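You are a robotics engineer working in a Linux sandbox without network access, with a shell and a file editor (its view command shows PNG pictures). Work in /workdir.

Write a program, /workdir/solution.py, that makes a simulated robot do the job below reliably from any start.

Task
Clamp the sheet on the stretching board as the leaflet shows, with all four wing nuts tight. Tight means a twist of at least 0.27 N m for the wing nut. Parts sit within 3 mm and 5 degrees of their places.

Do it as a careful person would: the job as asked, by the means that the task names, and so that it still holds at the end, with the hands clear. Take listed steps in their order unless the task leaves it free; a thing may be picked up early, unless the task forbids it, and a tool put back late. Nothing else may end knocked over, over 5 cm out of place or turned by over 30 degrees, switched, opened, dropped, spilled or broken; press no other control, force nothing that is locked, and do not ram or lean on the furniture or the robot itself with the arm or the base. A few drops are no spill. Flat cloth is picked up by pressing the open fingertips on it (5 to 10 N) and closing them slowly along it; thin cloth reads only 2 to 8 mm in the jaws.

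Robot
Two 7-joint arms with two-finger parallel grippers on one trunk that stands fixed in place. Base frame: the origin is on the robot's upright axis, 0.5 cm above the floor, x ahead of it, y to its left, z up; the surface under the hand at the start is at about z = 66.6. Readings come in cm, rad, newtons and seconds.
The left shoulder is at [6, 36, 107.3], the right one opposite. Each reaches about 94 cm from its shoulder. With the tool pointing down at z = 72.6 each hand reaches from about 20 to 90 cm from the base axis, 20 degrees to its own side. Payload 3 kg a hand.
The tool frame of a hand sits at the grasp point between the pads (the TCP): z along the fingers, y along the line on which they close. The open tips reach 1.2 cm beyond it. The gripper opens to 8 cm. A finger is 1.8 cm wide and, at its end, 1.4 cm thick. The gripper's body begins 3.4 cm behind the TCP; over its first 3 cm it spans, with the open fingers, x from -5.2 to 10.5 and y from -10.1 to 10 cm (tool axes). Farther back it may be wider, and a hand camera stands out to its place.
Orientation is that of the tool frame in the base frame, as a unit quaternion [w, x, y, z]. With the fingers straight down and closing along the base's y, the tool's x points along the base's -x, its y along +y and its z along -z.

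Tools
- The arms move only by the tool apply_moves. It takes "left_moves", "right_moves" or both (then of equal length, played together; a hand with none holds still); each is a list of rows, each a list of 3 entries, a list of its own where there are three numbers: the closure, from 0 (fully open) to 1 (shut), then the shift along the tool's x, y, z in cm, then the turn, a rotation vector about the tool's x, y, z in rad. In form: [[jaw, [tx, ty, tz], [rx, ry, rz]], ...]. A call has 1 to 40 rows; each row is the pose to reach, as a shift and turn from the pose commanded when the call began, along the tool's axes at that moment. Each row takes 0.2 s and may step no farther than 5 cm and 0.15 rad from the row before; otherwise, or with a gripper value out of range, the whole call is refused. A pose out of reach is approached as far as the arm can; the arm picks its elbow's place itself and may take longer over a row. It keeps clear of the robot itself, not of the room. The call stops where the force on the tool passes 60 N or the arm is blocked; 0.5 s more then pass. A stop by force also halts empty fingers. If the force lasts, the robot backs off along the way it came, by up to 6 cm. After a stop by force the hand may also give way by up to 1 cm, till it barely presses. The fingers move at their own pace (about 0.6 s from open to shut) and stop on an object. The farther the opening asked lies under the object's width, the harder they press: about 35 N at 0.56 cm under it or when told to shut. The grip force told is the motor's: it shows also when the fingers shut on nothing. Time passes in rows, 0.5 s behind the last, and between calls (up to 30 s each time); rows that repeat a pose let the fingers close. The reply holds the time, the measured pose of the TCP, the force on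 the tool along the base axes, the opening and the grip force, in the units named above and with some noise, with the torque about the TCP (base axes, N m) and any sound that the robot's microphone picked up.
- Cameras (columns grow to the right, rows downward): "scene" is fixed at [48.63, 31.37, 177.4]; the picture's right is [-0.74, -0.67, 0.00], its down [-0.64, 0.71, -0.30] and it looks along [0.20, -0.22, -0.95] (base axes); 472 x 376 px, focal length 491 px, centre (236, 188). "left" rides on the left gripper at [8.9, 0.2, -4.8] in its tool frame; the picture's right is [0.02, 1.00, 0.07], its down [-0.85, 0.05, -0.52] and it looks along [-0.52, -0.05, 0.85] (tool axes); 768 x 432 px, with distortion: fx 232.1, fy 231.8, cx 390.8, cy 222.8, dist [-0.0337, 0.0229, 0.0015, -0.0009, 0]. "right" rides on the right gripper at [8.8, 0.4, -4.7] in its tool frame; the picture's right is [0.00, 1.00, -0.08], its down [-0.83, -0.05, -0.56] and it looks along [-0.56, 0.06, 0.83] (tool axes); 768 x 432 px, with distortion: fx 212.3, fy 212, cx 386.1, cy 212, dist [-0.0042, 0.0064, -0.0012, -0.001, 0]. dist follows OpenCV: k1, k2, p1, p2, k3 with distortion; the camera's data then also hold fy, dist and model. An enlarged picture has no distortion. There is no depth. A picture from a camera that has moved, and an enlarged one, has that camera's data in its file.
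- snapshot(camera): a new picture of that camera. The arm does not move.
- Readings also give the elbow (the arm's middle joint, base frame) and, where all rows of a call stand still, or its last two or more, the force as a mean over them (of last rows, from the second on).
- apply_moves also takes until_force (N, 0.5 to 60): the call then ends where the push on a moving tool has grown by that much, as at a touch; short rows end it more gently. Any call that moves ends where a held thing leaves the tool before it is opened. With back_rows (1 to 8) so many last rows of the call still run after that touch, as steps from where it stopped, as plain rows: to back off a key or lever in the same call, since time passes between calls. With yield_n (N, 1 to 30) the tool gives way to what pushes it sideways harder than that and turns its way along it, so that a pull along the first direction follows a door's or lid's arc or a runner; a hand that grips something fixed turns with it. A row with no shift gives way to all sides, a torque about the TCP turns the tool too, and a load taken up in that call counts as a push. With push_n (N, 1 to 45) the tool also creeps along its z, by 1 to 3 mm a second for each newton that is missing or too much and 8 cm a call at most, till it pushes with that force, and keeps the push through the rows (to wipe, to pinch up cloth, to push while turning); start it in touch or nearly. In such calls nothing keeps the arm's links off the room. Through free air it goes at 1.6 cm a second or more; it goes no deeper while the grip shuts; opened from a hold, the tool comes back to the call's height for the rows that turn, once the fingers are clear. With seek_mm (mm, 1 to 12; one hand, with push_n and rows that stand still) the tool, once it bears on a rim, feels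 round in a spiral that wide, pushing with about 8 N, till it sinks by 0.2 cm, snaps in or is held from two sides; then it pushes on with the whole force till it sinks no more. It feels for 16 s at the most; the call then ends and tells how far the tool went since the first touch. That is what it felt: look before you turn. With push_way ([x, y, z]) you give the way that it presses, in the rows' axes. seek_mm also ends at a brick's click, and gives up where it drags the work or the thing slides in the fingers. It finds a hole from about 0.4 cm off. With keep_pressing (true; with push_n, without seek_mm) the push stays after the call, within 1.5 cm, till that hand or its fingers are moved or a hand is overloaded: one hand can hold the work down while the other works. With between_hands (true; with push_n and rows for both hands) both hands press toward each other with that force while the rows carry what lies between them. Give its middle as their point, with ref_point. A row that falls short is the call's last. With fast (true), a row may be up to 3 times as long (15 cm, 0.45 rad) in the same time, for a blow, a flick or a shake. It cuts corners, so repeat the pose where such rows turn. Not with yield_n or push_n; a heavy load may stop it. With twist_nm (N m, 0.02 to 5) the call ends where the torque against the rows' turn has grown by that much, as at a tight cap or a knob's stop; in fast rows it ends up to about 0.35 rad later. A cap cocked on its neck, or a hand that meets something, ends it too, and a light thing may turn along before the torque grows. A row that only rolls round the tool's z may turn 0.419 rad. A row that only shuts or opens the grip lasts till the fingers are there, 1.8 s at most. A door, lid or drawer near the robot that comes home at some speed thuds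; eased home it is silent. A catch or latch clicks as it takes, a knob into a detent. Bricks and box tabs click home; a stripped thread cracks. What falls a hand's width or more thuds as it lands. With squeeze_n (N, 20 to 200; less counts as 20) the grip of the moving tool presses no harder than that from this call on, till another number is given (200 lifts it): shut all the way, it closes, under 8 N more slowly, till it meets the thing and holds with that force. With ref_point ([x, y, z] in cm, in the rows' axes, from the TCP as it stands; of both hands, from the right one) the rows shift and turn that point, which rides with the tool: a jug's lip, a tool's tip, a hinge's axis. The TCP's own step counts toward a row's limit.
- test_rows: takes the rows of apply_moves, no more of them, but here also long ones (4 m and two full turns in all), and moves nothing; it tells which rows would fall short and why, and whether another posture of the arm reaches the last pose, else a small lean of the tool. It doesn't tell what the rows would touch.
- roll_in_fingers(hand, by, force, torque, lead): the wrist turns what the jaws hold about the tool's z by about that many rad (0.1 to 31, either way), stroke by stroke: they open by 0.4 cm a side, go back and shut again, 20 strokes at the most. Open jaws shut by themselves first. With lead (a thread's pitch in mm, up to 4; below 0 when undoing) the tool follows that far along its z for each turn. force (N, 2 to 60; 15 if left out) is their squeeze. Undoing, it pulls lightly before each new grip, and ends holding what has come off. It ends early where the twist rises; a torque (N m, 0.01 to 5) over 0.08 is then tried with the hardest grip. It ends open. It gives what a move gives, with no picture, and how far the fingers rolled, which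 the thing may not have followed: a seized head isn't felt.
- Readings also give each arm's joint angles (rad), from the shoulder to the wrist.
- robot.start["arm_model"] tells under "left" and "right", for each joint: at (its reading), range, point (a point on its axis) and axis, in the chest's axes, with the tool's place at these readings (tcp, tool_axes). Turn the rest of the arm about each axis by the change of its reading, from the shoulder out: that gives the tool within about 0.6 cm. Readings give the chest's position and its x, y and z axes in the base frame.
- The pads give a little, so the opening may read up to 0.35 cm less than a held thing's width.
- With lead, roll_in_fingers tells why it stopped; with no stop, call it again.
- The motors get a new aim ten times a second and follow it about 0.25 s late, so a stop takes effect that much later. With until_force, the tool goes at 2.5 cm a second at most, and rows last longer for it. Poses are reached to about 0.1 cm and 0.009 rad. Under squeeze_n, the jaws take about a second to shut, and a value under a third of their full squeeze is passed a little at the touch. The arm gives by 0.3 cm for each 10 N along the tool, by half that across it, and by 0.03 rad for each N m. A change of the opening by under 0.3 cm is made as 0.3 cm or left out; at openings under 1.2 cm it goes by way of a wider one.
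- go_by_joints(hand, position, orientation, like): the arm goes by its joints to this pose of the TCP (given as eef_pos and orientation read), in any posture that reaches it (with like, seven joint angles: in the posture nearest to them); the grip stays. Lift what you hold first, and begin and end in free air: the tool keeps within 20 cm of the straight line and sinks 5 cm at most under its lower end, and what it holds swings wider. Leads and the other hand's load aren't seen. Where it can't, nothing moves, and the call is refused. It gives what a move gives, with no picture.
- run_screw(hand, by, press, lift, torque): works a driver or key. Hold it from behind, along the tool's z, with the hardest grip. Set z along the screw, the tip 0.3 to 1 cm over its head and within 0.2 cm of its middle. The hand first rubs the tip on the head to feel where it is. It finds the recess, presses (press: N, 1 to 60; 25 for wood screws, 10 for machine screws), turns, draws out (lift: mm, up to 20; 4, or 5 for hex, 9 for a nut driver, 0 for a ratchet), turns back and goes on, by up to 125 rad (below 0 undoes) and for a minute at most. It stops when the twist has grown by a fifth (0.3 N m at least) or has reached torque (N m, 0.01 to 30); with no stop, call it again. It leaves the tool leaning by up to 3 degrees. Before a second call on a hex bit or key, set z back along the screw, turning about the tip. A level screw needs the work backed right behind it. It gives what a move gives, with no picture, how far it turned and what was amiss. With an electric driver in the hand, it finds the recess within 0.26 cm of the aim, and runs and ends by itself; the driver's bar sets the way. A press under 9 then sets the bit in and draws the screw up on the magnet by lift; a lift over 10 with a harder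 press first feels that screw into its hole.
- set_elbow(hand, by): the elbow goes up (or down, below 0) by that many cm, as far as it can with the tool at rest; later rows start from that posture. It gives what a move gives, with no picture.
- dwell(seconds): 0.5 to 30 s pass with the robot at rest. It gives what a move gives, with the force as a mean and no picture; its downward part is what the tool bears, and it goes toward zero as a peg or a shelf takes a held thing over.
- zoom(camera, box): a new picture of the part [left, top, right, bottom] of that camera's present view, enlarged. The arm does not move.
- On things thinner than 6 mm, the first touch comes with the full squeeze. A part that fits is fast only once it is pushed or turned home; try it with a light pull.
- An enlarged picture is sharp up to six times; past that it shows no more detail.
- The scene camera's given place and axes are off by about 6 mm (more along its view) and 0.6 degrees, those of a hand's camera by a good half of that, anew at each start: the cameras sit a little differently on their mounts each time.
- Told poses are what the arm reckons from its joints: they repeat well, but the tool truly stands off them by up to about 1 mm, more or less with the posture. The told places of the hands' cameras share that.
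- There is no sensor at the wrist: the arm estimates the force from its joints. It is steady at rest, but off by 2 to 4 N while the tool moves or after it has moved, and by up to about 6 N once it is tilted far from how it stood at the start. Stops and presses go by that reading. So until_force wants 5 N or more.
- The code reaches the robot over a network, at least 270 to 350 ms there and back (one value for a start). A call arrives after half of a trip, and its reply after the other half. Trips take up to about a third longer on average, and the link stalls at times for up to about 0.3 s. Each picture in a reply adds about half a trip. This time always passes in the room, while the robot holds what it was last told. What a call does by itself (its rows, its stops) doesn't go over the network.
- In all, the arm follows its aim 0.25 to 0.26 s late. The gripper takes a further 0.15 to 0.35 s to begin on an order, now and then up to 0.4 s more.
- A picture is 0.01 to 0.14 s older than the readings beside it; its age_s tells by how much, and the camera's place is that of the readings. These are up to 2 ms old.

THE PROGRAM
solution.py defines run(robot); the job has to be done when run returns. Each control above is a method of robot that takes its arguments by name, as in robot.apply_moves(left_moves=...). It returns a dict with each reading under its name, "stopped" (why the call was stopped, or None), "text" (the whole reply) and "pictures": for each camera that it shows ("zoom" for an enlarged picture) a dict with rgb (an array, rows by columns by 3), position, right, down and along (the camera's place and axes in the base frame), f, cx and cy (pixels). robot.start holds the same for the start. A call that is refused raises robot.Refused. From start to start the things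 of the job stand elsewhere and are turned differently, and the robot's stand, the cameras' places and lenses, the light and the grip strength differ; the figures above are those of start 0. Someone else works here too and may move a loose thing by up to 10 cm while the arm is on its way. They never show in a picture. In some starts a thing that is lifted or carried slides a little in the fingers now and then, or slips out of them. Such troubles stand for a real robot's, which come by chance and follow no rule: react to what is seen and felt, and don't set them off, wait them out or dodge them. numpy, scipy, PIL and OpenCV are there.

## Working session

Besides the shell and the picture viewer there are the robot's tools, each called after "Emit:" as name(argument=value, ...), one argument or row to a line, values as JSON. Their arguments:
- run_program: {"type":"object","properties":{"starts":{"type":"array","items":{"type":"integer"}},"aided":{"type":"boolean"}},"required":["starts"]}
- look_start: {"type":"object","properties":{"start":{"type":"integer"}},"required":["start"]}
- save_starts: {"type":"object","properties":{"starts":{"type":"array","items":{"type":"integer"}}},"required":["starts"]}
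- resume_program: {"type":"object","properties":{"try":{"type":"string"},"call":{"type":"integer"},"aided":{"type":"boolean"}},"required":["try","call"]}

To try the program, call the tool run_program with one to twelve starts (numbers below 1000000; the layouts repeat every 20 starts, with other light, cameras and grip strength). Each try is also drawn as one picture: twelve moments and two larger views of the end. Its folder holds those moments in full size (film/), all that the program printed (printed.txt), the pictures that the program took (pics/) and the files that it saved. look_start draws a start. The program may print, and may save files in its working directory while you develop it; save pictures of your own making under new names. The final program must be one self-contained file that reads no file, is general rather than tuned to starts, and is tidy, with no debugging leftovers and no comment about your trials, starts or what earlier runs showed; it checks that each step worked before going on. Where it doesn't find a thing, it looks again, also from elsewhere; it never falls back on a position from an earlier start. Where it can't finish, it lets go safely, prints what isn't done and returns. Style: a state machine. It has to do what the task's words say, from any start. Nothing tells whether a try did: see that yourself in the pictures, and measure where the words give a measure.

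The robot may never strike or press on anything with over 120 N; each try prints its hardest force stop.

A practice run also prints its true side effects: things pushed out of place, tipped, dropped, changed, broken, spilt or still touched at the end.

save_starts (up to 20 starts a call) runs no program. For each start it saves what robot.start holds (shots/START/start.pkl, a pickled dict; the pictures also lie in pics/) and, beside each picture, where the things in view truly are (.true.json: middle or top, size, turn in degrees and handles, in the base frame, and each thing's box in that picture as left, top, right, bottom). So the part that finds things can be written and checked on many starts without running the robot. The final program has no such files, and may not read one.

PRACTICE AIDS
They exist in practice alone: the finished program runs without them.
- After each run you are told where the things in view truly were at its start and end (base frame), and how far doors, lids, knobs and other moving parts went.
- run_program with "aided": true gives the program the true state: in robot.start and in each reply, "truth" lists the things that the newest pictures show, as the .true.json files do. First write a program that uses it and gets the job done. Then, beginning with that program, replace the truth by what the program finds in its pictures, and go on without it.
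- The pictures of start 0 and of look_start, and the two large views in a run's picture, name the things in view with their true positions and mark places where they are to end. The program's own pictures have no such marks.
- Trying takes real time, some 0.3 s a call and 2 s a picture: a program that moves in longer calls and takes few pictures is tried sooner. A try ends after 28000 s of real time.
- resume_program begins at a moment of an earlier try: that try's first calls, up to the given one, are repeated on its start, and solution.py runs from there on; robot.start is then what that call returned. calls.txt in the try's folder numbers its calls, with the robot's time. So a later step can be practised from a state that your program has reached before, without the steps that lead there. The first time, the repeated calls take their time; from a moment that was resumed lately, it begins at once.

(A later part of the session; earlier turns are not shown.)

```bash
cd /workdir && cat src/f_move.py && cat src/d_site.py
```

```text
# ------------------------------------------------------------------ getting about, and looking


def nearer_hand(point):
    return max(HANDS, key=lambda hand: reach_left(hand, point) - 100 * (not can_reach(hand, point, FINGERS_DOWN, -50)))


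class Mover:
    """Takes one hand at a time through free air, clear of everything known, while the other stands aside."""

    def __init__(self, rig, site):
        self.rig, self.site = rig, site
        self.parked = set()

    def clearance(self, poses, opening=8.0, held=None, closing=False, **which):
        shape = [finger_balls(opening), BODY_BALLS] + [sweep_balls(opening) for _ in range(closing)]
        if held is not None:
            length, width, _ = self.site.kit.size[held.kind] / 2
            shape.append(balls(held.place + box(np.linspace(-length, length, 25), [-width, 0, width], [0]) @ held.axes.T, 0.2))
        return clearance(self.site.blocks(**which), np.vstack(shape), poses)

    def off_walls(self, hand, place, axes, gap):
        """The place, moved inward as far as the hand needs to keep that gap to the walls."""
        walls = [block for name, block in self.site.screens.items() if name != "leaflet"]
        for _ in range(3):
            place = place - [0, SIDE[hand] * max(gap - clearance(walls, BODY_BALLS, [(place, axes)])[0], 0.0), 0]
        return place

    def park(self, hand):
        if hand not in self.parked:
            place = np.array([50, self.site.middle[1] + 41 * SIDE[hand], self.site.table + 27])
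            self.fly(hand, self.off_walls(hand, place, FINGERS_DOWN, 8.0), FINGERS_DOWN, within=4.0)
            self.rig.straighten(hand)
            self.parked.add(hand)

    def travel(self, hand, place, axes, **how):
        self.park(OTHER[hand])
        self.fly(hand, place, axes, **how)

    def way(self, hand, place, axes, held=None, opening=None):
        """The poses that lead up, across and down to the given one, by the lowest way that is clear.

        While the other hand is at work, the way slants so as to pass under its arm.
        """
        start, start_axes = self.rig.pose(hand)
        step = 3.5 if held is None else 2.5
        level = max(start[2], place[2]) if OTHER[hand] in self.parked else self.site.bar_top + 5.0
        best, best_gap = None, -np.inf
        for lift, share in itertools.product((0, 2.5, 5, 9, 15), (None, 0.0, 1.0, 0.5)):
            first, last = (at_height(p, max(p[2], level) + lift) for p in (start, place))
            stops = [(first, start_axes), (last, axes)]
            if share is not None:
                pivot = first + share * (last - first) - heading(self.site.ahead) * (8 if share == 0.5 else 0)
                stops[1:1] = [(pivot, start_axes), (pivot, axes)]
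            way = [pose for a, b in zip(stops, stops[1:]) for pose in between(hand, a, b, step)]
            gap = min(self.clearance(way, max(self.rig.width(hand), opening or 0), held).min(),
                      min(1.0 + reach_left(hand, *pose) if elbow_stays_in(hand, *pose) else 0.3 for pose in way))
            if gap > best_gap + 0.1:
                best, best_gap = between(hand, (start, start_axes), stops[0], 2.0) + way[:1] + way, gap
            if gap > 0.9:
                break
        return best + between(hand, best[-1], (place, axes), 2.0)

    def fly(self, hand, place, axes, held=None, within=0.6, hold=0, opening=None):
        """Go to that pose by a clear way; an arm that sticks at the end of a joint is unwound well above the table."""
        rig = self.rig
        self.parked.discard(hand)
        for _ in range(2):
            stopped = rig.glide(hand, self.way(hand, place, axes, held, opening), hold, opening)
            if stopped:
                raise Trouble(stopped)
            if rig.miss(hand, place, axes) <= within:
                return
            if not rig.is_wound_up(hand):
                break
            rig.move(hand, at_height(rig.pose(hand)[0], max(rig.height(hand), self.site.table + 17)))
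            rig.straighten(hand)
        rig.go(hand, place, axes, within, hold=hold)

    def look_from(self, hand, place, axes, around=None, opening=8.0):
        place = self.off_walls(hand, within_reach(hand, place, axes), axes, 2.0)
        self.travel(hand, place, axes, within=6.0, hold=2, opening=opening)
        return self.rig.picture(hand, around)

    def look_at_sheet(self, hand, axes, distance, margin=2.0, shift=STILL):
        around = sheet_shape(self.site.sheet + [0, 0, 0, 0, margin, margin])[0]
        return self.look_from(hand, self.rig.view_place(hand, self.site.middle + shift, axes, distance), axes, around)

    def look_twice(self, hand, around, distance, yaw=None):
        """Two close views of the points, the second from a little to the side of the first."""
        target, (eye, _) = around.mean(axis=0), self.rig.mount(hand)
        yaw = bearing(target - shoulder(hand)) if yaw is None else yaw
        best, best_cost = None, np.inf
        for farther, swing, rise, aside in itertools.product((1, 1.3, 1.7), (0, 0.6, -0.6), (0.1, -0.1), (0, 4, -4)):
            axes = tool_axes(yaw + swing, -0.05)
            middle = self.rig.view_place(hand, target, axes, distance * farther, rise)
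            poses = [(within_reach(hand, middle + axes[:, 1] * (aside + s), axes), axes) for s in (-4.5, 4.5)]
            sights = [(target - place) @ axes - eye for place, _ in poses]
            hidden = any(-sight[0] > 0.95 * sight[2] or not can_reach(hand, *pose) for sight, pose in zip(sights, poses))
            cost = max(1.2 - self.clearance(poses).min(), 0.0) + hidden
            if cost < best_cost:
                best, best_cost = poses, cost
            if cost == 0:
                break
        best.sort(key=lambda pose: norm(pose[0] - self.rig.pose(hand)[0]))
        return [self.look_from(hand, *pose, around) for pose in best]

    def survey_views(self, hand, shift):
        """Wide views of that hand's half of the table; `shift` moves all of them."""
        site, side = self.site, SIDE[hand]
        toward = [unit(flat(x - site.middle)) for x in site.trays if side * (x[1] - site.middle[1]) > 0]
        yaw = bearing(toward[0]) - side * np.pi / 2 if toward else site.ahead
        axes = tool_axes(yaw, self.rig.downward_pitch(hand))
        centre = at_height(site.middle, site.table + 35) + shift - axes @ self.rig.mount(hand)[0]
        return [self.look_from(hand, centre + turn(UP * yaw) @ [ahead, side * out, 0], axes, opening=0.0)
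                for ahead, out in ((-14, 38), (-4, 34), (-14, 18), (-4, 12))]

    def measure_stud(self, hand, index, yaw=None):
        site = self.site
        guess = site.stud(index)
        if site.is_covered(index):
            return guess
        bare = site.kit.studs[2] - sum(index in seat[1:] for seat in site.seated) * site.kit.bar_height / 2
        for distance in (10.5, 13.0):
            views = self.look_twice(hand, guess + box([-1.4, 1.4], [-1.4, 1.4], [-1.6, 0.6]), distance, yaw)
            x, support = fit_outline(views, stud_shape, [*guess, 0.255 * site.kit.wide], [0.3, 0.3, 0.3, 0.004],
                                     (0.35, 0.25, 0.15, 0.06, 0.03), pale=True,
                                     wanted=lambda points: points[:, 2] > guess[2] - min(bare - 0.15, 1.5))
            if min(support) > 0.5 and norm(x[:3] - guess) < 0.7:
                return x[:3]
        raise Trouble("a stud isn't where the sheet says it is")

    def measure_nut(self, hand, point):
        """The nut near the point; None if two pairs of views show none."""
        for half, distance, swing in ((3.5, 14.0, 0.0), (5.0, 17.0, 0.5)):
            yaw = bearing(point - shoulder(hand)) + swing * SIDE[hand]
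            views = self.look_twice(hand, point + box([-half, half], [-half, half], [0]), distance, yaw)
            nut = fit_nut(views, self.site.kit, point)
            if nut is not None:
                return nut
        return None

    def track_board(self, hand, unsure=None):
        """See where the board is now, leaving out the side of the seat `unsure`; gives the view that showed it."""
        site, reaches = self.site, (1.5, 0.8, 0.35, 0.2, 0.12)
        for swing in (0.0, 0.5, -0.5):
            view = self.look_at_sheet(hand, tool_axes(site.ahead + swing, self.rig.downward_pitch(hand)), 27, 10.0)
            fits = [(*fit_board(view, site, site.sheet[[0, 1, 3]], these, unsure), view) for these in (reaches[2:], reaches)]
            if max(fit[1] for fit in fits) < 0.8:
                view = self.rig.picture(hand)
                fits.append((*fit_board(view, site, search_board(view, site), reaches, unsure), view))
            x, support, view = max(fits, key=lambda fit: fit[1] + 0.06 * (fit is fits[0]))
            if support > 0.55:
                site.sheet[[0, 1, 3]] = x
                return view
        raise Trouble("the board isn't where it was")

    def see_seat(self, hand, seat):
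        """The bar at that seat's studs; None if there is none."""
        views = [self.track_board(hand, seat)]
        axes, shift = self.rig.pose(hand)[1], turn(UP * self.site.ahead) @ [-7, 7 * SIDE[hand], 0]
        return bar_on_studs(views + [self.look_at_sheet(hand, axes, 27, 10.0, shift)], self.site, seat)


# ------------------------------------------------------------------ the kit, and what is known of the workplace

WING = [(0.49, 0.2), (1.02, 0.45), (1.52, 0.95), (1.63, 1.15), (1.57, 1.55), (1.37, 1.73), (1.02, 1.73), (0.83, 1.6),
        (0.41, 0.74)]  # its profile: distance from the nut's axis, height over the nut's base
PINS = [(-4.85, 5.4, 0), (3.95, 5.4, 0)]  # the pegs in a tray
CORNERS = [(1, 1), (1, -1), (-1, -1), (-1, 1)]
SEATS = [("short", 0, 1), ("short", 2, 3), ("long", 1, 2), ("long", 3, 0)]  # a bar's kind and its two studs

Part = namedtuple("Part", "kind place axes")  # place: the middle of the underside; x along a bar or the wings
Block = namedtuple("Block", "middle axes half")


class Kit:
    """The shapes of the parts; sizes in plan and heights each have their own scale."""

    def __init__(self, wide, high):
        self.wide, self.high = wide, high
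        self.scale = np.array([wide, wide, high])
        self.board = self.scale * [26.4, 19.91, 1.75]
        self.studs = self.scale * [11.43, 8.15, 2.33]
        self.tray = self.scale * [28.13, 18.18, 1.146]
        self.tray_floor = 0.516 * high
        self.size = {"short": self.scale * [18.71, 2.42, 1.4], "long": self.scale * [25.28, 2.42, 1.4],
                     "nut": self.scale * [3.26, 1.3, 1.74]}
        self.bar_width, self.bar_height = self.size["long"][1:]
        self.span = self.size["nut"][0]
        self.lap = {"short": 0.0, "long": self.bar_height / 2}  # how far a bar's thin ends lie over its underside
        self.shapes = {"short": self._bar("short"), "long": self._bar("long"), "nut": self._nut()}

    def _bar(self, kind):
        length, width, height = self.size[kind]
        across, lap = [-width / 2, width / 2], [self.lap[kind], self.lap[kind] + height / 2]
        laps = [box([end * (length / 2 - width - 0.2), end * length / 2], across, lap) for end in (1, -1)]
        return [box([width - length / 2, length / 2 - width], across, [0, height])] + laps

    def _nut(self):
        wings = [np.array([(side * out, y, z) for out, z in WING for y in (-0.125, 0.125)]) for side in (1, -1)]
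        return [piece * self.scale for piece in [np.vstack([ring(0.652, 0, 16), ring(0.55, 0.87, 16)])] + wings]

    def shape(self, part):
        return placed(self.shapes[part.kind], part.place, part.axes)

    def middle(self, part):
        return part.place + part.axes[:, 2] * self.size[part.kind][2] / 2

    def block(self, part):
        return Block(self.middle(part), part.axes, self.size[part.kind] / 2)


def stud_shape(x):
    """The upper part of a stud; x holds the place of its top, then its radius."""
    return [x[:3] + np.vstack([ring(x[3], -1.9), ring(x[3], -0.11), ring(0.71 * x[3], 0)])]


def relative(part, place, axes):
    """The part as seen from a tool at that pose."""
    return Part(part.kind, (part.place - place) @ axes, axes.T @ part.axes)


def absolute(held, place, axes):
    return Part(held.kind, place + axes @ held.place, axes @ held.axes)


def slab(x, size, z):
    """The upright block of that size which stands at x = (x, y, yaw) on the level z."""
    return Block(at_height(x, z + size[2] / 2), turn(UP * x[2]), np.asarray(size) / 2)


def lies_over(block, point):
    return bool(np.all(np.abs(flat(point - block.middle) @ block.axes) < block.half))


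def grown(block, by):
    return block._replace(half=block.half + by)


def corners(block):
    return block.middle + box(*[(-h, h) for h in block.half]) @ block.axes.T


def balls(points, radius):
    return np.column_stack([points, np.full(len(points), radius)])


def finger_balls(width):
    """Balls (x, y, z, radius) in tool axes that stand for the fingers when clearances are judged."""
    tip = box(np.linspace(-0.9, 0.9, 5), width / 2 + np.linspace(0, 1.4, 4), [TIP, 0.4])
    shank = [(x, width / 2 + y, z) for x in (-1, 0, 1) for y, z in ((1.6, -0.5), (2.0, -1.4), (2.5, -2.4))]
    finger = np.vstack([tip, shank])
    return balls(np.vstack([finger, finger * [1, -1, 1]]), 0.0)


def sweep_balls(width):
    """The room that the fingertips pass through as they close."""
    return balls(box(np.linspace(-0.9, 0.9, 5), np.arange(-width / 2, width / 2, 0.4), [TIP]), 0.0)


BODY_BALLS = np.vstack([
    balls(box([-1.5, 0, 1.5], np.linspace(-9.9, 9.9, 15), [-3.6]), 0.5),  # the gripper's underside
    balls(box([-2.5, 2.5], [-10, 10], [-6]), 0.5),
    balls(box([-4.9], [-2, 0, 2], [-4.8, -7]), 0.5),  # the box on its back
    balls([(x, y, z) for x, z in ((10.3, -3.9), (11.8, -5.6), (8.8, -4.9)) for y in (-2, -0.7, 0.7, 2)], 0.5),  # camera
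    balls(box([0], [0], [-14, -21, -28]), 6.0)])  # wrist


def clearance(blocks, shape, poses):
    """For each pose of the tool, the least distance between the balls of the shape and the blocks."""
    points = np.array([place + shape[:, :3] @ axes.T for place, axes in poses]).reshape(-1, len(shape), 3)
    gaps = [((np.abs((points - b.middle) @ b.axes) - b.half).max(axis=2) - shape[:, 3]).min(axis=1) for b in blocks]
    return np.min(gaps + [np.full(len(poses), 20.0)], axis=0)


class Site:
    """Where everything was last seen."""

    def __init__(self, sheet):
        self.sheet = sheet
        self.kit = Kit(self.wide(), self.wide())
        self.trays = []  # (x, y, yaw)
        self.room = 45.0  # from the board's middle to the table's front edge
        self.screens = {}  # the leaflet and any wall, as blocks
        self.loose = []  # parts that are still to be fitted
        self.seated = set()  # seats that hold their bar
        self.capped = set()  # studs that have a nut on them
        self.tight = set()  # studs whose nut is tight

    def wide(self):
        return float(np.sum(self.sheet[4:]) / SHEET.sum())

    @property
    def middle(self):
        return self.sheet[:3]

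    @property
    def table(self):
        return self.sheet[2] - self.kit.board[2]

    @property
    def bar_top(self):
        return self.sheet[2] + self.kit.bar_height

    @property
    def ahead(self):
        """The yaw of that axis of the board which points away from the robot."""
        return wrap(self.sheet[3], np.pi / 2)

    @property
    def front(self):
        """How far the board's front edge is from its middle."""
        return self.kit.board[0 if abs(wrap(self.sheet[3], np.pi)) < np.pi / 4 else 1] / 2

    def stud(self, index):
        return self.middle + turn(UP * self.sheet[3]) @ (self.kit.studs * [*CORNERS[index], 1])

    def is_on_stud(self, nut, index):
        return norm(flat(nut.place - self.stud(index))) < 0.9 and nut.axes[2, 2] > 0.95

    def bar_in(self, seat):
        a, b = self.stud(seat[1]), self.stud(seat[2])
        return Part(seat[0], at_height((a + b) / 2, self.sheet[2]), turn(UP * bearing(b - a)))

    def holes_off(self, bar, seat):
        """How far each of the bar's holes is from where it belongs in that seat."""
        wanted = self.bar_in(seat)
        half = flat(self.stud(seat[2]) - wanted.place)
        return [bar.place - wanted.place + end * (norm(half) * bar.axes[:, 0] - half) for end in (-1, 1)]

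    def is_threaded(self, bar, seat):
        """Whether both studs of the seat stand through the bar's holes."""
        return bar is not None and all(norm(flat(off)) < 0.7 and abs(off[2]) < 1.15 * self.kit.high
                                       for off in self.holes_off(bar, seat))

    def is_covered(self, index):
        """Whether a loose bar lies at that stud."""
        blocks = [self.kit.block(part) for part in self.loose if part.kind != "nut"]
        return clearance(blocks, balls([STILL], 1.0), [(self.stud(index) - UP, np.eye(3))])[0] < 0

    def is_in_way(self, part, shift):
        """Whether sliding the board by that shift would push the part or hem it in."""
        board = self.floors()[0]
        now, then = clearance([board], balls([STILL], 0.0), [(part.place - s * shift, np.eye(3)) for s in (0, 1)])
        return then < min(now - 1.0, 6.0) and not lies_over(board, part.place)

    def bars(self):
        return [part for part in self.loose if part.kind != "nut"] + [self.bar_in(seat) for seat in self.seated]

    def nuts(self):
        return [part for part in self.loose if part.kind == "nut"]

    def floors(self):
        trays = [slab(x, [*self.kit.tray[:2], self.kit.tray_floor], self.table) for x in self.trays]
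        return [slab(self.sheet[[0, 1, 3]], self.kit.board, self.table)] + trays

    def on_table(self, point, margin=0.0):
        ahead, aside, _ = (point - self.middle) @ turn(UP * self.ahead)
        return -max(self.room + 2, 24) - margin < ahead < 50 and abs(aside) < 66 + margin

    def leaflet_face(self):
        """The printed part of the leaflet, whose drawings must not be taken for parts."""
        leaflet = self.screens.get("leaflet")
        if leaflet is None:
            return []
        return [corners(Block(leaflet.middle + 2.5 * leaflet.axes[:, 2], leaflet.axes, leaflet.half * [0, 1, 1]))]

    def level(self, point):
        """The height of the table, tray or board at that point."""
        return max([floor.middle[2] + floor.half[2] for floor in self.floors() if lies_over(floor, point)], default=self.table)

    def blocks(self, without=None, above=0.0):
        """What a hand has to keep clear of, leaving out one part and whatever is lower than `above`."""
        kit = self.kit
        found = self.floors() + list(self.screens.values())
        for i in range(4):
            size = [kit.span, kit.span, 3.2 * kit.high] if i in self.capped else [0.6, 0.6, kit.studs[2]]
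            found.append(slab(at_height(self.stud(i), 0), size, self.sheet[2]))
        for x, axis, side in itertools.product(self.trays, (0, 1), (1, -1)):
            tray = slab(x, kit.tray, self.table)
            half = np.where(np.arange(3) == axis, 0.25 * kit.wide, tray.half)
            found.append(Block(tray.middle + side * tray.axes @ (tray.half - half), tray.axes, half))
        for x, pin in itertools.product(self.trays, PINS):
            outward = np.sign((x - self.middle) @ heading(x[2] + np.pi / 2))
            spot = x + turn(UP * x[2]) @ (kit.scale * pin * [1, outward, 0])
            found.append(slab(spot, [0.6, 0.6, kit.tray[2]], self.table))
        found += [kit.block(part) for part in self.bars() + self.nuts() if part is not without]
        return [block for block in found if corners(block)[:, 2].max() > above]

    def replace(self, old, new):
        self.loose = [part for part in self.loose + [new] if part is not old and part is not None]
```

```bash
cd /workdir && cat src/c_rig.py; cat dev/tail.py
```

```text
# ------------------------------------------------------------------ the robot


class Trouble(Exception):
    """A step didn't work out; the state machine looks again and retries."""


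def shoulder(hand):
    return np.array([6.0, 36.0 * SIDE[hand], 107.3])


def reach_left(hand, place, axes=FINGERS_DOWN):
    """By how many cm the arm could stretch farther than it must for this pose."""
    back = shoulder(hand) - (place - WRIST * axes[:, 2])
    along = back @ axes[:, 2]
    return 71.9 - np.hypot(along, np.sqrt(max(back @ back - along ** 2, 0.0)) - 8.8)


def lean_and_yaw(hand, place, axes):
    """The tool's lean from upright, its yaw unwrapped into the wrist's range, and the turn left there."""
    tip = np.cross(-UP, axes[:, 2])
    lean = unit(tip) * np.arctan2(norm(tip), -axes[2, 2])
    middle = bearing(place - shoulder(hand)) - SIDE[hand] * np.pi / 4
    off = wrap(bearing(-(turn(-lean) @ axes)[:, 0]) - middle)
    return lean, middle + off, 2.86 - abs(off)


def between(hand, start, end, step=3.5):
    """The poses on a straight way, at most `step` cm apart, turning the way round that the wrist allows."""
    (lean0, yaw0, _), (lean1, yaw1, _) = lean_and_yaw(hand, *start), lean_and_yaw(hand, *end)
    count = int(max(norm(end[0] - start[0]) / step, np.hypot(norm(lean1 - lean0), yaw1 - yaw0) / 0.115)) + 1
    return [(start[0] + s * (end[0] - start[0]), turn(lean0 + s * (lean1 - lean0)) @ tool_axes(yaw0 + s * (yaw1 - yaw0)))
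            for s in np.arange(1, count + 1) / count]


def wrist_out(hand, place, axes):
    """The level way from the shoulder to the wrist; the arm is cramped where it is short."""
    return flat(place - WRIST * axes[:, 2] - shoulder(hand))


def elbow_stays_in(hand, place, axes):
    """A tool that leans outward can swing the elbow out after it, against a wall beside the robot."""
    line = unit(place - WRIST * axes[:, 2] - shoulder(hand))
    swing = min(30.0, 7.0 * np.sqrt(max(reach_left(hand, place, axes), 0.0)))
    leaning, upright = (SIDE[hand] * (12.5 * line + swing * unit(up - line * (up @ line)))[1] for up in (-axes[:, 2], UP))
    return leaning < max(6.5, upright + 1.0)


def swings_out(hand, elbow, place, axes):
    """Whether the elbow is outside the shoulder, and farther out than it would be if it stood upright."""
    aside = np.cross(UP, unit(wrist_out(hand, place, axes)))
    return min(SIDE[hand] * (elbow - shoulder(hand)) @ np.column_stack([aside, [0, 1, 0]])) > 3.5


def can_reach(hand, place, axes, spare=1.0):
    return (reach_left(hand, place, axes) > spare and lean_and_yaw(hand, place, axes)[2] > 0.2
            and norm(wrist_out(hand, place, axes)) > 22 and norm(flat(place - shoulder(OTHER[hand]))) > 25
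            and elbow_stays_in(hand, place, axes))


def within_reach(hand, place, axes):
    """The place, moved toward or away from the shoulders as far as the arm needs it."""
    away = flat(place - shoulder(OTHER[hand]))
    place = place + unit(away) * max(26.0 - norm(away), 0.0)
    out = wrist_out(hand, place, axes)
    place = place + unit(out) * max(29.0 - norm(out), 0.0)
    for _ in range(6):
        place = place - unit(out) * max(3.0 - reach_left(hand, place, axes), 0.0)
    return place


def linkage(model, angles):
    """For these joint angles, in the chest's axes: the TCP, the tool's axes, and a point on each joint's axis and its way."""
    origin, axes, points, ways = STILL, np.eye(3), [], []
    for at, point, way, angle in zip(model["at"], np.array(model["point"]), np.array(model["axis"]), angles):
        points.append(origin + axes @ point)
        ways.append(axes @ way)
        axes = axes @ turn(way * (angle - at))
        origin = points[-1] - axes @ point
    return origin + axes @ model["tcp"], axes @ np.transpose(model["tool_axes"]), np.array(points), np.array(ways)


def foresee_elbows(model, angles, poses):
    """The elbow's place for each pose, in the chest's axes, when the joints move as little as they can."""
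    for place, axes in poses:
        for _ in range(3):
            tcp, tool, points, ways = linkage(model, angles)
            rates = np.vstack([np.cross(ways, tcp - points).T / 100, ways.T])
            miss = np.r_[(place - tcp) / 100, turn_vector(axes @ tool.T)]
            angles = angles + rates.T @ np.linalg.solve(rates @ rates.T + 1e-4 * np.eye(6), miss)
            angles = np.clip(angles, *np.transpose(model["range"]))
        yield points[3]


def closure(opening):
    return float(np.clip(1 - opening / 8, 0, 1))


def finger_parts(width):
    """The fingers and the underside of the gripper in tool axes, a little too large."""
    parts = [box([-1.6, 1.6], [-10, 10], [-3.2, -8])]
    for side in (1, -1):
        face = width / 2 - 0.05
        parts.append(box([-1, 1], [side * face, side * (face + 1.55)], [-0.7, TIP]))
        parts.append(np.vstack([box([-1, 1], [side * (face + 0.7), side * (face + 1.8)], [-0.5]),
                                box([-1.2, 1.2], [side * (face + 1.2), side * (face + 3.0)], [-3.4])]))
    return parts


class Rig:
    """The two arms and their cameras, commanded in base coordinates."""

    def __init__(self, robot):
        self.robot = robot
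        self.now = dict(robot.start)
        self.jaw = {hand: closure(self.width(hand)) for hand in HANDS}
        self.fix = {camera: np.zeros(6) for camera in HANDS + ("scene",)}
        self.mounts = {hand: [] for hand in HANDS}
        self.lens = {}

    def call(self, control, **arguments):
        try:
            reply = getattr(self.robot, control)(**arguments)
        except self.robot.Refused as refusal:
            raise Trouble(f"{control} was refused: {refusal}") from refusal
        self.now.update(reply)
        return reply

    def pose(self, hand):
        w, x, y, z = self.now[hand + "_orientation"]
        return np.array(self.now[hand + "_eef_pos"], float), Rotation.from_quat([x, y, z, w]).as_matrix()

    def width(self, hand):
        return float(self.now[hand + "_gripper_width"])

    def height(self, hand):
        return float(self.now[hand + "_eef_pos"][2])

    def twist(self, hand):
        return float(self.now[hand + "_moment"][2])

    def play(self, rows_by_hand, **options):
        """Play (jaw, shift, turn) rows; gives why they were stopped, or None."""
        for hand, rows in rows_by_hand.items():
            self.jaw[hand] = rows[-1][0]
            options[hand + "_moves"] = [[float(jaw), list(map(float, shift)), list(map(float, spin))]
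                                        for jaw, shift, spin in rows]
        return self.call("apply_moves", **options)["stopped"]

    def follow(self, hand, poses, hold=0, opening=None, **options):
        """Go through (place, axes) poses, one a row; gives why that was stopped, or None."""
        jaw = self.jaw[hand] if opening is None else closure(opening)
        poses = poses + poses[-1:] * hold
        while poses:
            start, start_axes = self.pose(hand)
            rows = [(jaw, start_axes.T @ (place - start), turn_vector(start_axes.T @ axes)) for place, axes in poses[:40]]
            rows = list(itertools.takewhile(lambda row: norm(row[2]) < 3.0, rows))
            stopped = self.play({hand: rows}, **options)
            if stopped:
                return stopped
            poses = poses[len(rows):]
            if poses:
                poses = between(hand, self.pose(hand), poses[0]) + poses[1:]
        return None

    def glide(self, hand, poses, hold, opening):
        """Follow the poses through free air, raising the elbow wherever it is about to swing out beside the robot."""
        chest = np.array(self.now["chest position"])
        for least in (0, 2, 3, 3, 3):
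            elbows = foresee_elbows(self.robot.start["arm_model"][hand], self.now[hand + "_joint angles"],
                                    [(place - chest, axes) for place, axes in poses])
            count = next((i for i, elbow in enumerate(elbows) if i >= least and swings_out(hand, chest + elbow, *poses[i])), None)
            if count is None:
                break
            stopped = self.follow(hand, poses[:count + 1], opening=opening)
            if stopped:
                return stopped
            self.call("set_elbow", hand=hand, by=30.0)
            poses = between(hand, self.pose(hand), poses[count]) + poses[count + 1:]
        return self.follow(hand, poses, hold, opening)

    def move(self, hand, place, axes=None, step=3.5, **how):
        start = self.pose(hand)
        return self.follow(hand, between(hand, start, (place, start[1] if axes is None else axes), step), **how)

    def miss(self, hand, place, axes):
        """How far the hand is from that pose, in cm."""
        here, here_axes = self.pose(hand)
        return max(norm(here - place), 8 * norm(turn_vector(here_axes.T @ axes)))

    def go(self, hand, place, axes=None, within=0.6, **how):
        """Move through free air, and check the arrival."""
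        axes = self.pose(hand)[1] if axes is None else axes
        for _ in range(3):
            stopped = self.move(hand, place, axes, **how)
            if stopped:
                raise Trouble(stopped)
            miss = self.miss(hand, place, axes)
            if miss < within:
                return
        if miss > max(within, 0.4):
            raise Trouble(f"the {hand} hand fell short by {miss:.1f} cm")

    def would_follow(self, hand, poses):
        """Ask the robot whether the arm gets through these poses from where it is."""
        start, start_axes = self.pose(hand)
        rows = [[self.jaw[hand], (start_axes.T @ (place - start)).tolist(), turn_vector(start_axes.T @ axes).tolist()]
                for place, axes in poses[::-3][::-1]]
        return f"{hand} hand would fall short" not in self.call("test_rows", **{hand + "_moves": rows})

    def is_wound_up(self, hand):
        joints = self.now[hand + "_joint angles"]
        return abs(joints[2]) > 1.4 or abs(joints[4]) > 1.8

    def straighten(self, hand):
        """Raise an elbow that has sunk to one side and unwind the arm, while the tool stays in its place."""
        place, axes = self.pose(hand)
        if abs((self.now[hand + "_elbow"] - shoulder(hand)) @ np.cross(UP, unit(wrist_out(hand, place, axes)))) > 7:
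            self.call("set_elbow", hand=hand, by=30.0)
        if self.is_wound_up(hand):
            self.call("go_by_joints", hand=hand, position=place.tolist(), orientation=list(self.now[hand + "_orientation"]),
                      like=list(self.robot.start[hand + "_joint angles"]))

    def yaw(self, hand):
        return lean_and_yaw(hand, *self.pose(hand))[1]

    def spin(self, hand, angle, step=0.4, **options):
        """Roll the tool about its own axis, clockwise seen from above; gives why that was stopped, or None."""
        count = int(abs(angle) / step) + 1
        return self.play({hand: [(self.jaw[hand], STILL, UP * angle * (i + 1) / count) for i in range(count)]}, **options)

    def touch_down(self, hand, lowest, force=6.0, step=0.2, expected=np.inf):
        """Sink straight down to the height `lowest`, or till something is met; gives the height reached.

        A touch above the expected height is tried again, as the force reading jumps at times.
        """
        for _ in range(4):
            before = self.height(hand)
            stopped = self.move(hand, at_height(self.pose(hand)[0], lowest), step=step, until_force=force)
            if not stopped or self.height(hand) < expected or before - self.height(hand) < 0.05:
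                break
        return self.height(hand)

    def press(self, hand, force, shifts, **options):
        """Press straight down with that force while going through the shifts."""
        axes = self.pose(hand)[1]
        self.play({hand: [(self.jaw[hand], shift @ axes, STILL) for shift in shifts]},
                  push_n=force, push_way=(-UP @ axes).tolist(), **options)

    def rise(self, hand, by, step=1.5):
        self.go(hand, self.pose(hand)[0] + by * UP, step=step, within=2.0)

    def set_jaws(self, hand, opening, **options):
        self.play({hand: [(closure(opening), STILL, STILL)] * 2}, **options)
        return self.width(hand)

    def mount(self, hand):
        """The camera's corrected place and axes in the tool frame."""
        place = np.mean([m[0] for m in self.mounts[hand]], axis=0)
        axes = Rotation.from_matrix(np.mean([m[1] for m in self.mounts[hand]], axis=0)).as_matrix()
        return place + axes @ self.fix[hand][:3], axes @ turn(self.fix[hand][3:])

    def tool_in(self, hand, view):
        """The tool's pose when the view was taken; the camera's data are finer than the readings."""
        place, axes = self.mount(hand)
        tool = view.axes @ axes.T
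        return view.place - tool @ place, tool

    def picture(self, camera, around=None):
        """A new view; a hand camera's is enlarged to the points `around`, if given."""
        if around is None:
            view = View(self.call("snapshot", camera=camera)["pictures"][camera], self.fix[camera])
            self.lens[camera] = view
        else:
            reply = self.call("zoom", camera=camera, box=self._frame(camera, around))
            view = View(reply["pictures"]["zoom"], self.fix[camera])
        if camera in HANDS:
            place, axes = self.pose(camera)
            if len(self.mounts[camera]) < 8:
                self.mounts[camera].append((axes.T @ (view.told_place - place), axes.T @ view.told_axes))
            view.mask_out(placed(finger_parts(self.width(camera)), place, axes))
        return view

    def _frame(self, hand, points):
        (place, axes), (eye, eye_axes), lens = self.pose(hand), self.mount(hand), self.lens[hand]
        local = ((points - place) @ axes - eye) @ eye_axes
        pixels = lens.centre + lens.focal * local[:, :2] / np.maximum(local[:, 2:], 0.5)
        low = np.clip(pixels.min(axis=0), 0, lens.size - 40)
        high = np.clip(pixels.max(axis=0), low + 40, lens.size)
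        return [int(v) for v in (*low, *high)]

    def downward_pitch(self, hand):
        """The tool's pitch at which the camera looks nearly straight down."""
        along = self.mount(hand)[1][:, 2]
        return np.arctan2(-along[0], along[2]) - 0.25

    def view_place(self, hand, target, axes, distance, rise=0.08):
        """Where the TCP is when the camera sees the target from that distance, a little above its middle."""
        eye, eye_axes = self.mount(hand)
        return target - axes @ (eye + distance * eye_axes @ unit([0, -rise, 1]))


# ======== development logging (not part of the final program)
import pickle, time, traceback
np.set_printoptions(precision=2, suppress=True, linewidth=200)
_F = None; _J = None; _PICS = []; _ARM = []
def L(*a):
    print('%6.1f #%d' % (_J.rig.now['clock'], _J.rig.calls), *a, file=_F); _F.flush()
def _truth(P, names=('nut', 'bar')):
    T = [t for t in _J.rig.now.get('truth', []) if t['name'].endswith(names)]
    if not T: return ''
    t = min(T, key=lambda t: norm(np.array(t['centre']) - P)); return 'TRUE %s y%s t%s' % (t['centre'], t['yaw'], t['tilt'])
def _fmt(v):
    if isinstance(v, Part): return '%s%s x%s z%s' % (v.kind, v.place, v.axes[:, 0], v.axes[:, 2])
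    if isinstance(v, Grasp): return 'grasp %s %s yaw %.2f pitch %.2f open %.1f cost %.2f' % (v.hand, v.place, bearing(-v.axes[:, 0]), np.arcsin(v.axes[2, 0]), v.opening, v.cost)
    if isinstance(v, Block): return 'B%s' % v.middle
    if isinstance(v, dict): return str({k: _fmt(x) for k, x in v.items()})
    if isinstance(v, (list, tuple)): return '(' + ', '.join(_fmt(x) for x in v) + ')'
    if isinstance(v, np.ndarray) and v.shape == (3, 3): return 'yaw %.2f pitch %.2f' % (bearing(-v[:, 0]), np.arcsin(v[2, 0]))
    if isinstance(v, float): return '%.2f' % v
    return getattr(v, '__name__', str(v))
def _spy(owner, name, extra=None):
    f = owner[name] if isinstance(owner, dict) else getattr(owner, name)
    def g(*a, **k):
        try: r = f(*a, **k)
        except Trouble as e: L('  !!', name, e); raise
        L('  ' * (owner is not Job), name, '->', _fmt(r) if not isinstance(r, View) else '', extra(r, a) if extra else ''); return r
    g.__name__ = name
    owner.__setitem__(name, g) if isinstance(owner, dict) else setattr(owner, name, g)
_call = Rig.call; Rig.calls = 0
def _c(self, control, **k):
    self.calls += 1; r = _call(self, control, **k)
    for h in HANDS:
        if control == 'apply_moves' and h + '_moves' in k: _ARM.append((self.calls, h, *self.pose(h), r[h + '_joint angles'], r[h + '_elbow'], k[h + '_moves'], r['clock']))
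    if control == 'apply_moves' and (r['stopped'] or set(k) & {'until_force', 'twist_nm', 'push_n', 'squeeze_n'}):
        h = 'left' if 'left_moves' in k else 'right'
        L('     ', h[0], {a: b for a, b in k.items() if 'moves' not in a}, r[h + '_eef_pos'], 'yaw %.2f' % self.yaw(h), 'F', r[h + '_force'], 'Mz', r[h + '_moment'][2], 'w', r[h + '_gripper_width'], (r['stopped'] or '')[:80])
    if control in ('set_elbow', 'go_by_joints'): L('     ', control, r['stopped'], r[k['hand'] + '_joint angles'], r[k['hand'] + '_elbow']); _ARM.append((self.calls, k['hand'], *self.pose(k['hand']), r[k['hand'] + '_joint angles'], r[k['hand'] + '_elbow'], [], r['clock']))
    if control == 'test_rows' and any('fall short' in a for a in r): L('     test', [str(b)[:150] for a, b in r.items() if 'fall short' in a])
    for line in r.get('text', '').split('\n'):
        if control == 'apply_moves' and not line.startswith(('left_', 'right_', 'chest', 'clock', 'stopped', 'left joints', 'right joints', 'head pan', 'stops so far', 'hardest')): L('     TEXT', line[:160])
    return r
Rig.call = _c
_pic = Rig.picture
def _p(self, camera, around=None):
    v = _pic(self, camera, around); d = dict(v.__dict__); del d['smooth']
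    d['rgb'] = cv2.imencode('.jpg', d['rgb'], [cv2.IMWRITE_JPEG_QUALITY, 97, cv2.IMWRITE_JPEG_SAMPLING_FACTOR, cv2.IMWRITE_JPEG_SAMPLING_FACTOR_444])[1]; d['free'] = cv2.imencode('.png', d['free'])[1]
    s = _J.site
    _PICS.append(dict(call=self.calls, by=[f.name for f in traceback.extract_stack()[:-1] if f.name not in ('g', 'run')][-4:], camera=camera, view=d, truth=self.now.get('truth'),
                      sheet=None if s is None else s.sheet.copy(), high=None if s is None else s.kit.high, seated=None if s is None else set(s.seated), held=None if _J.held is None else tuple(_J.held), pose=self.pose(camera) if camera in HANDS else None))
    return v
Rig.picture = _p
for n in 'find_board calibrate survey choose draw_board return_board put_down relay_bar part_bars fetch_bar seat_bar check_bar press_bar plan_nut slide_part free_bar start_nut hold_board return_to_nut turn_nut check_nut recover'.split(): _spy(Job, n, lambda r, a: '')
_spy(Job, 'held_twist', lambda r, a: 'open Mz %.2f other %s' % (_J.rig.twist(_J.hand), _J.rig.now[OTHER[_J.hand] + '_force']))
_spy(Job, 'see_held_bar', lambda r, a: _truth(r.place, 'bar') + ' HELD ' + _fmt(_J.held))
_spy(Mover, 'measure_stud', lambda r, a: 'off %s kz %.3f' % (r - _J.site.stud(a[2]), _J.site.kit.high))
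_spy(Mover, 'measure_nut', lambda r, a: _truth(a[2], 'nut'))
for n in 'bar_grasp nut_grasp nut_drag tray_drag bar_drag put_down hold_spot'.split(): _spy(Planner, n)
for n in 'find_surroundings room_in_front bar_on_studs'.split(): _spy(globals(), n)
_spy(Rig, 'straighten', lambda r, a: '%s %s' % (_J.rig.now[a[1] + '_joint angles'], _J.rig.now[a[1] + '_elbow']))
_spy(globals(), 'fit_board', lambda r, a: _truth(0, 'board'))
_fp = fit_part
def fit_part(views, kit, part, *a, **k):
    r = _fp(views, kit, part, *a, **k); by = traceback.extract_stack()[-2].name
    if by in ('take', 'check_bar', 'start_nut'): L('   fit in', by, 'shift', r[0].place - part.place, 'turn', turn_vector(r[0].axes @ part.axes.T), 'sup', np.array(r[1]), _truth(part.place))
    return r
_td = Rig.touch_down
def _t(self, hand, lowest, *a, **k):
    r = _td(self, hand, lowest, *a, **k); L('     touch', traceback.extract_stack()[-2].name, '%.2f' % (r - lowest)); return r
Rig.touch_down = _t
_sv = Job.survey
def survey(self):
    r = _sv(self); L('   loose', [(p.kind, np.round(p.place, 1).tolist()) for p in self.site.loose], 'table %.2f' % self.site.table); return r
Job.survey = survey
MAX_TROUBLES = 8; _LIMIT = 2700; _STATES = {}; _RESUME = None
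_ch = Job.choose
def choose(self):
    s, r = self.site, self.rig
    if r.now['clock'] - r.robot.start['clock'] > _LIMIT: print('DEV LIMIT'); return None
    _STATES[r.calls] = pickle.dumps(dict(high=s.kit.high, screens={k: tuple(b) for k, b in s.screens.items()}, loose=[tuple(p) for p in s.loose], parked=self.mover.parked,
        site={k: v for k, v in vars(s).items() if k not in ('kit', 'screens', 'loose')}, rig={k: getattr(r, k) for k in ('fix', 'mounts', 'jaw', 'calls')},
        job={k: getattr(self, k) for k in ('surveys', 'board_home', 'stud_heights', 'hand')}))
    return _ch(self)
Job.choose = choose
def _restore():
    d = pickle.loads(_RESUME); J = _J; s = J.site = Site(d['site']['sheet']); vars(s).update(d['site']); s.kit = Kit(s.wide(), d['high'])
    s.screens = {k: Block(*b) for k, b in d['screens'].items()}; s.loose = [Part(*p) for p in d['loose']]; vars(J.rig).update(d['rig']); vars(J).update(d['job'])
    J.mover = Mover(J.rig, s); J.planner = Planner(J.mover); J.mover.parked = d['parked']
    for h in HANDS: J.rig.picture(h)
    return (lambda: experiment(J)) if 'experiment' in globals() else J.choose
def run(robot):
    global _F, _J
    if _RESUME: robot.start.update(robot.dwell(seconds=0.5))
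    _F = open('log.txt', 'w'); _J = Job(robot)
    if _RESUME: _J.find_board = _restore
    try: _J.run()
    finally: pickle.dump(_PICS, open('views.pkl', 'wb')); pickle.dump(_ARM, open('arm.pkl', 'wb')); pickle.dump(_STATES, open('states.pkl', 'wb'))
```

```bash
cd /workdir && grep -n -v '^ *[0-9.]* #[0-9]*       ' runs/032_start225/log.txt | cut -c1-210 | sed -n 30,95p
```

```text
34: 199.6 #84    bar_grasp -> None 
35: 206.8 #85    straighten -> None [-0.099, -0.22, -0.264, 2.339, -0.07, 1.016, -0.323] [6.61, 38.22, 139.88]
36: 206.8 #86    bar_grasp -> grasp right [ 59.   -19.42  80.98] yaw -0.54 pitch 0.00 open 4.0 cost 0.06 
37: 206.8 #86  choose -> fetch_bar 
38: 212.5 #88    fit_board -> ([67.3  12.33  0.96], 1.00) TRUE [67.3, 12.3, 81.2] y-125.0 t0
39: 212.5 #88    fit_board -> ([67.3  12.32  0.96], 1.00) TRUE [67.3, 12.3, 81.2] y-125.0 t0
40: 220.0 #92    measure_stud -> [52.19  7.07 83.58] off [0.01 0.02 0.03] kz 1.121
41: 226.3 #96    measure_stud -> [67.41 -3.67 83.58] off [0.05 0.02 0.03] kz 1.121
42: 230.4 #98    fit in take shift [0.03 0.04 0.01] turn [ 0.02 -0.01 -0.  ] sup [0.99] TRUE [61.3, -20.8, 80.3] y-31.0 t0
44: 235.7 #100      touch take 0.00
46: 238.9 #102  fetch_bar -> seat_bar 
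47: 243.1 #104  see_held_bar -> short[65.    4.21 85.02] x[ 0.82 -0.58 -0.01] z[-0.   -0.02  1.  ] TRUE [64.9, 4.2, 86.0] y-35.0 t2 HELD short[-2.84 -0.02  1.69] x[-1.   -0.    0.01] z[-0.01  0.02 -1.  ]
49: 249.8 #107      touch seat_bar 0.00
50: 249.8 #108  see_held_bar -> short[59.87  1.71 83.03] x[ 0.82 -0.58  0.  ] z[-0. -0.  1.] TRUE [59.8, 1.8, 84.0] y-35.0 t1 HELD short[-2.84 -0.02  1.66] x[-1.   -0.    0.01] z[-0.01  0.02 -1.  ]
52: 256.1 #110      touch lower_bar 0.00
53: 261.6 #114  seat_bar -> check_bar 
54: 265.4 #116    fit_board -> ([67.18 12.34  0.95], 1.00) TRUE [67.2, 12.3, 81.2] y-125.0 t0
55: 265.4 #116    fit_board -> ([67.18 12.34  0.95], 1.00) TRUE [67.2, 12.3, 81.2] y-125.0 t0
56: 268.1 #118    bar_on_studs -> short[59.45  1.61 80.7 ] x[-0.82  0.58 -0.01] z[-0.    0.02  1.  ] 
57: 268.1 #118  check_bar -> press_bar 
59: 278.5 #120      touch press_bar 0.76
61: 287.1 #123      touch press_bar 0.77
62: 288.1 #124  press_bar -> choose 
63: 288.1 #124    bar_grasp -> None 
64: 293.4 #125    straighten -> None [0.367, -0.293, -0.194, 2.412, -0.059, 1.021, 0.211] [5.29, -38.02, 139.89]
65: 293.4 #126    bar_grasp -> grasp left [90.2  33.7  81.16] yaw -0.50 pitch -0.36 open 4.0 cost 1.12 
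66: 293.4 #126  choose -> relay_bar 
67: 300.8 #128    fit in take shift [-0.09  0.01  0.01] turn [ 0. -0. -0.] sup [1.] TRUE [96.3, 30.3, 80.3] y-29.0 t0
69: 306.3 #130      touch take -0.01
71: 309.6 #132  relay_bar -> put_down 
72: 309.6 #133    put_down -> ([63.05  6.66 82.57], yaw 0.95 pitch -0.36) 
74: 321.9 #136      touch put_down 0.05
75: 325.1 #138  put_down -> survey 
78: 349.7 #151    straighten -> None [0.262, -0.253, -0.609, 2.33, -0.168, 1.03, -0.244] [5.9, 40.89, 139.6]
79: 366.8 #161    fit_board -> ([67.21 12.35  0.95], 0.92) TRUE [67.2, 12.3, 81.2] y-125.0 t0
80: 366.8 #161    fit_board -> ([67.21 12.35  0.95], 0.92) TRUE [67.2, 12.3, 81.2] y-125.0 t0
81: 369.5 #163    bar_on_studs -> None 
82: 369.5 #163    find_surroundings -> (([95.49 30.26 -0.66], [ 60.34 -19.69  -0.71]), {'leaflet': 'B[100.39 -13.05  91.86]', 'wall 1': 'B[123.6   55.43 128.96]'}) 
83: 369.5 #163  survey -> choose 
84: 369.5 #163    loose [('long', [90.9, 24.2, 79.6]), ('long', [65.6, -15.0, 79.7]), ('short', [67.2, 12.3, 80.7]), ('nut', [72.5, -14.8, 79.0]), ('nut', [92.2, 16.8, 79.0]), ('nut', [96.8, 35.9, 79.5]), ('nut
85: 376.4 #164    straighten -> None [0.515, -0.312, -0.33, 2.421, -0.122, 1.019, 0.264] [5.3, -39.49, 139.81]
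86: 376.4 #165    bar_grasp -> grasp left [65.64 10.16 82.79] yaw 0.94 pitch 0.00 open 4.0 cost 0.82 
87: 376.4 #165  choose -> fetch_bar 
90: 386.6 #171    fit_board -> ([67.21 12.32  0.95], 1.00) TRUE [67.2, 12.3, 81.2] y-125.0 t0
91: 386.6 #171    fit_board -> ([67.21 12.32  0.95], 1.00) TRUE [67.2, 12.3, 81.2] y-125.0 t0
92: 393.9 #175    measure_stud -> [67.2  28.39 83.53] off [ 0.    0.05 -0.05] kz 1.133
93: 400.1 #179    measure_stud -> [82.39 17.61 83.51] off [ 0.05  0.06 -0.07] kz 1.133
94: 405.9 #181    fit in take shift [-0.06 -0.02  0.05] turn [ 0.   -0.01  0.  ] sup [1.] TRUE [67.2, 12.3, 81.6] y54.0 t0
96: 411.3 #183      touch take -0.02
98: 414.5 #185  fetch_bar -> seat_bar 
99: 419.1 #187  see_held_bar -> short[73.86 17.52 85.36] x[ 0.82 -0.58  0.  ] z[0.   0.01 1.  ] TRUE [73.8, 17.5, 86.2] y-35.0 t0 HELD short[-2.63  0.01  2.06] x[-1. -0.  0.] z[-0.  0. -1.]
101: 428.2 #192      touch seat_bar 0.02
102: 428.2 #193  see_held_bar -> short[74.82 23.05 82.96] x[ 0.82 -0.58 -0.  ] z[ 0. -0.  1.] TRUE [74.8, 23.1, 83.8] y-35.0 t0 HELD short[-2.62  0.01  2.04] x[-1.   -0.    0.01] z[-0.01  0.   -1.  ]
104: 434.3 #195      touch lower_bar 0.01
105: 439.8 #199  seat_bar -> check_bar 
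106: 443.6 #201    fit_board -> ([67.21 12.35  0.95], 1.00) TRUE [67.2, 12.3, 81.2] y-125.0 t0
107: 443.6 #201    fit_board -> ([67.21 12.35  0.95], 1.00) TRUE [67.2, 12.3, 81.2] y-125.0 t0
108: 446.6 #203    bar_on_studs -> short[74.85 23.05 80.87] x[ 0.82 -0.58 -0.01] z[-0.01 -0.03  1.  ] 
109: 446.6 #203  check_bar -> press_bar 
111: 456.7 #205      touch press_bar 0.73
113: 465.4 #208      touch press_bar 0.73
114: 466.4 #209  press_bar -> choose 
115: 466.4 #210    bar_grasp -> grasp left [83.59 30.17 81.73] yaw -0.67 pitch 0.00 open 4.0 cost 1.07 
116: 466.4 #210  choose -> fetch_bar 
117: 470.6 #212    fit_board -> ([67.24 12.38  0.95], 1.00) TRUE [67.2, 12.3, 81.2] y-125.0 t0
118: 470.6 #212    fit_board -> ([67.24 12.38  0.95], 1.00) TRUE [67.2, 12.3, 81.2] y-125.0 t0
```

```bash
cd /workdir && grep -n -v '^ *[0-9.]* #[0-9]*       ' runs/032_start225/log.txt | grep -v -e fit_board -e straighten | cut -c1-260 | awk -F: '$1>118 && $1<175'
```

```text
119: 479.6 #216    measure_stud -> [82.39 17.59 83.52] off [ 0.01 -0.02 -0.03] kz 1.121
120: 486.4 #220    measure_stud -> [67.26 -3.71 83.53] off [ 0.01 -0.08 -0.02] kz 1.121
121: 492.0 #222    fit in take shift [-0.06 -0.08  0.01] turn [ 0.   -0.   -0.02] sup [0.04] TRUE [96.2, 27.8, 80.3] y142.0 t0
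122: 492.0 #222   !! fetch_bar the long part is no longer where it was seen
123: 495.1 #224  recover -> survey 
124: 497.7 #225      TEXT left hand out of reach, approached as far as the arm can: row 8 (row 8: the arm is stretched; short by 1.0 cm and 0.0 rad)
129: 535.3 #247    bar_on_studs -> None 
130: 535.3 #247    find_surroundings -> (([95.46 30.25 -0.67], [ 60.48 -19.53  -0.72]), {'leaflet': 'B[100.39 -13.    91.89]', 'wall 1': 'B[115.11  61.48 128.99]'}) 
131: 535.3 #247  survey -> choose 
132: 535.3 #247    loose [('long', [96.2, 27.8, 79.6]), ('long', [65.6, -15.0, 79.8]), ('nut', [96.5, 35.8, 79.6]), ('nut', [64.9, -29.6, 79.6]), ('nut', [92.1, 16.6, 79.0]), ('nut', [72.6, -14.9, 79.0])] table 78.99
133: 535.3 #248    bar_grasp -> grasp right [ 70.07 -19.64  81.2 ] yaw 2.33 pitch 0.00 open 3.4 cost 0.57 
134: 535.3 #248  choose -> fetch_bar 
137: 549.8 #254    measure_stud -> [67.22 -3.66 83.56] off [-0.02 -0.04  0.02] kz 1.113
138: 561.6 #262   !! measure_stud a stud isn't where the sheet says it is
139: 561.6 #262   !! fetch_bar a stud isn't where the sheet says it is
140: 561.6 #262  recover -> survey 
145: 603.1 #285    bar_on_studs -> None 
146: 603.1 #285    find_surroundings -> (([95.45 30.21 -0.67], [ 60.39 -19.69  -0.71]), {'leaflet': 'B[100.39 -13.05  91.89]', 'wall 1': 'B[120.62  57.44 128.99]'}) 
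147: 603.1 #285  survey -> choose 
148: 603.1 #285    loose [('long', [96.1, 27.8, 79.7]), ('long', [65.7, -15.0, 79.7]), ('nut', [65.0, -29.7, 79.6]), ('nut', [96.4, 35.8, 79.6]), ('nut', [92.2, 16.8, 79.0]), ('nut', [72.4, -14.5, 79.0])] table 78.99
151: 611.9 #289    bar_grasp -> grasp right [ 70.11 -19.66  81.15] yaw 2.33 pitch 0.00 open 3.4 cost 0.72 
152: 611.9 #289  choose -> fetch_bar 
156: 629.6 #297    measure_stud -> [67.25 -3.65 83.51] off [-0.01 -0.06 -0.03] kz 1.113
157: 641.1 #305   !! measure_stud a stud isn't where the sheet says it is
158: 641.1 #305   !! fetch_bar a stud isn't where the sheet says it is
159: 641.1 #305  recover -> survey 
163: 679.5 #326    bar_on_studs -> None 
164: 679.5 #326    find_surroundings -> (([95.47 30.24 -0.66], [ 60.45 -19.53  -0.72]), {'leaflet': 'B[100.43 -13.05  91.89]', 'wall 1': 'B[122.66  55.94 128.99]'}) 
165: 679.5 #326  survey -> choose 
166: 679.5 #326    loose [('long', [96.1, 27.8, 79.7]), ('long', [65.5, -15.0, 80.0]), ('nut', [96.6, 36.0, 79.6]), ('nut', [64.9, -29.7, 79.6]), ('nut', [92.2, 16.8, 79.0]), ('nut', [72.8, -14.8, 79.0])] table 78.99
169: 689.8 #330    bar_grasp -> grasp right [ 61.11 -10.35  81.49] yaw -0.81 pitch 0.00 open 4.0 cost 0.14 
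170: 689.8 #330  choose -> fetch_bar 
173: 705.2 #336    measure_stud -> [67.23 -3.65 83.53] off [-0.01 -0.05 -0.  ] kz 1.113
174: 716.8 #344   !! measure_stud a stud isn't where the sheet says it is
```

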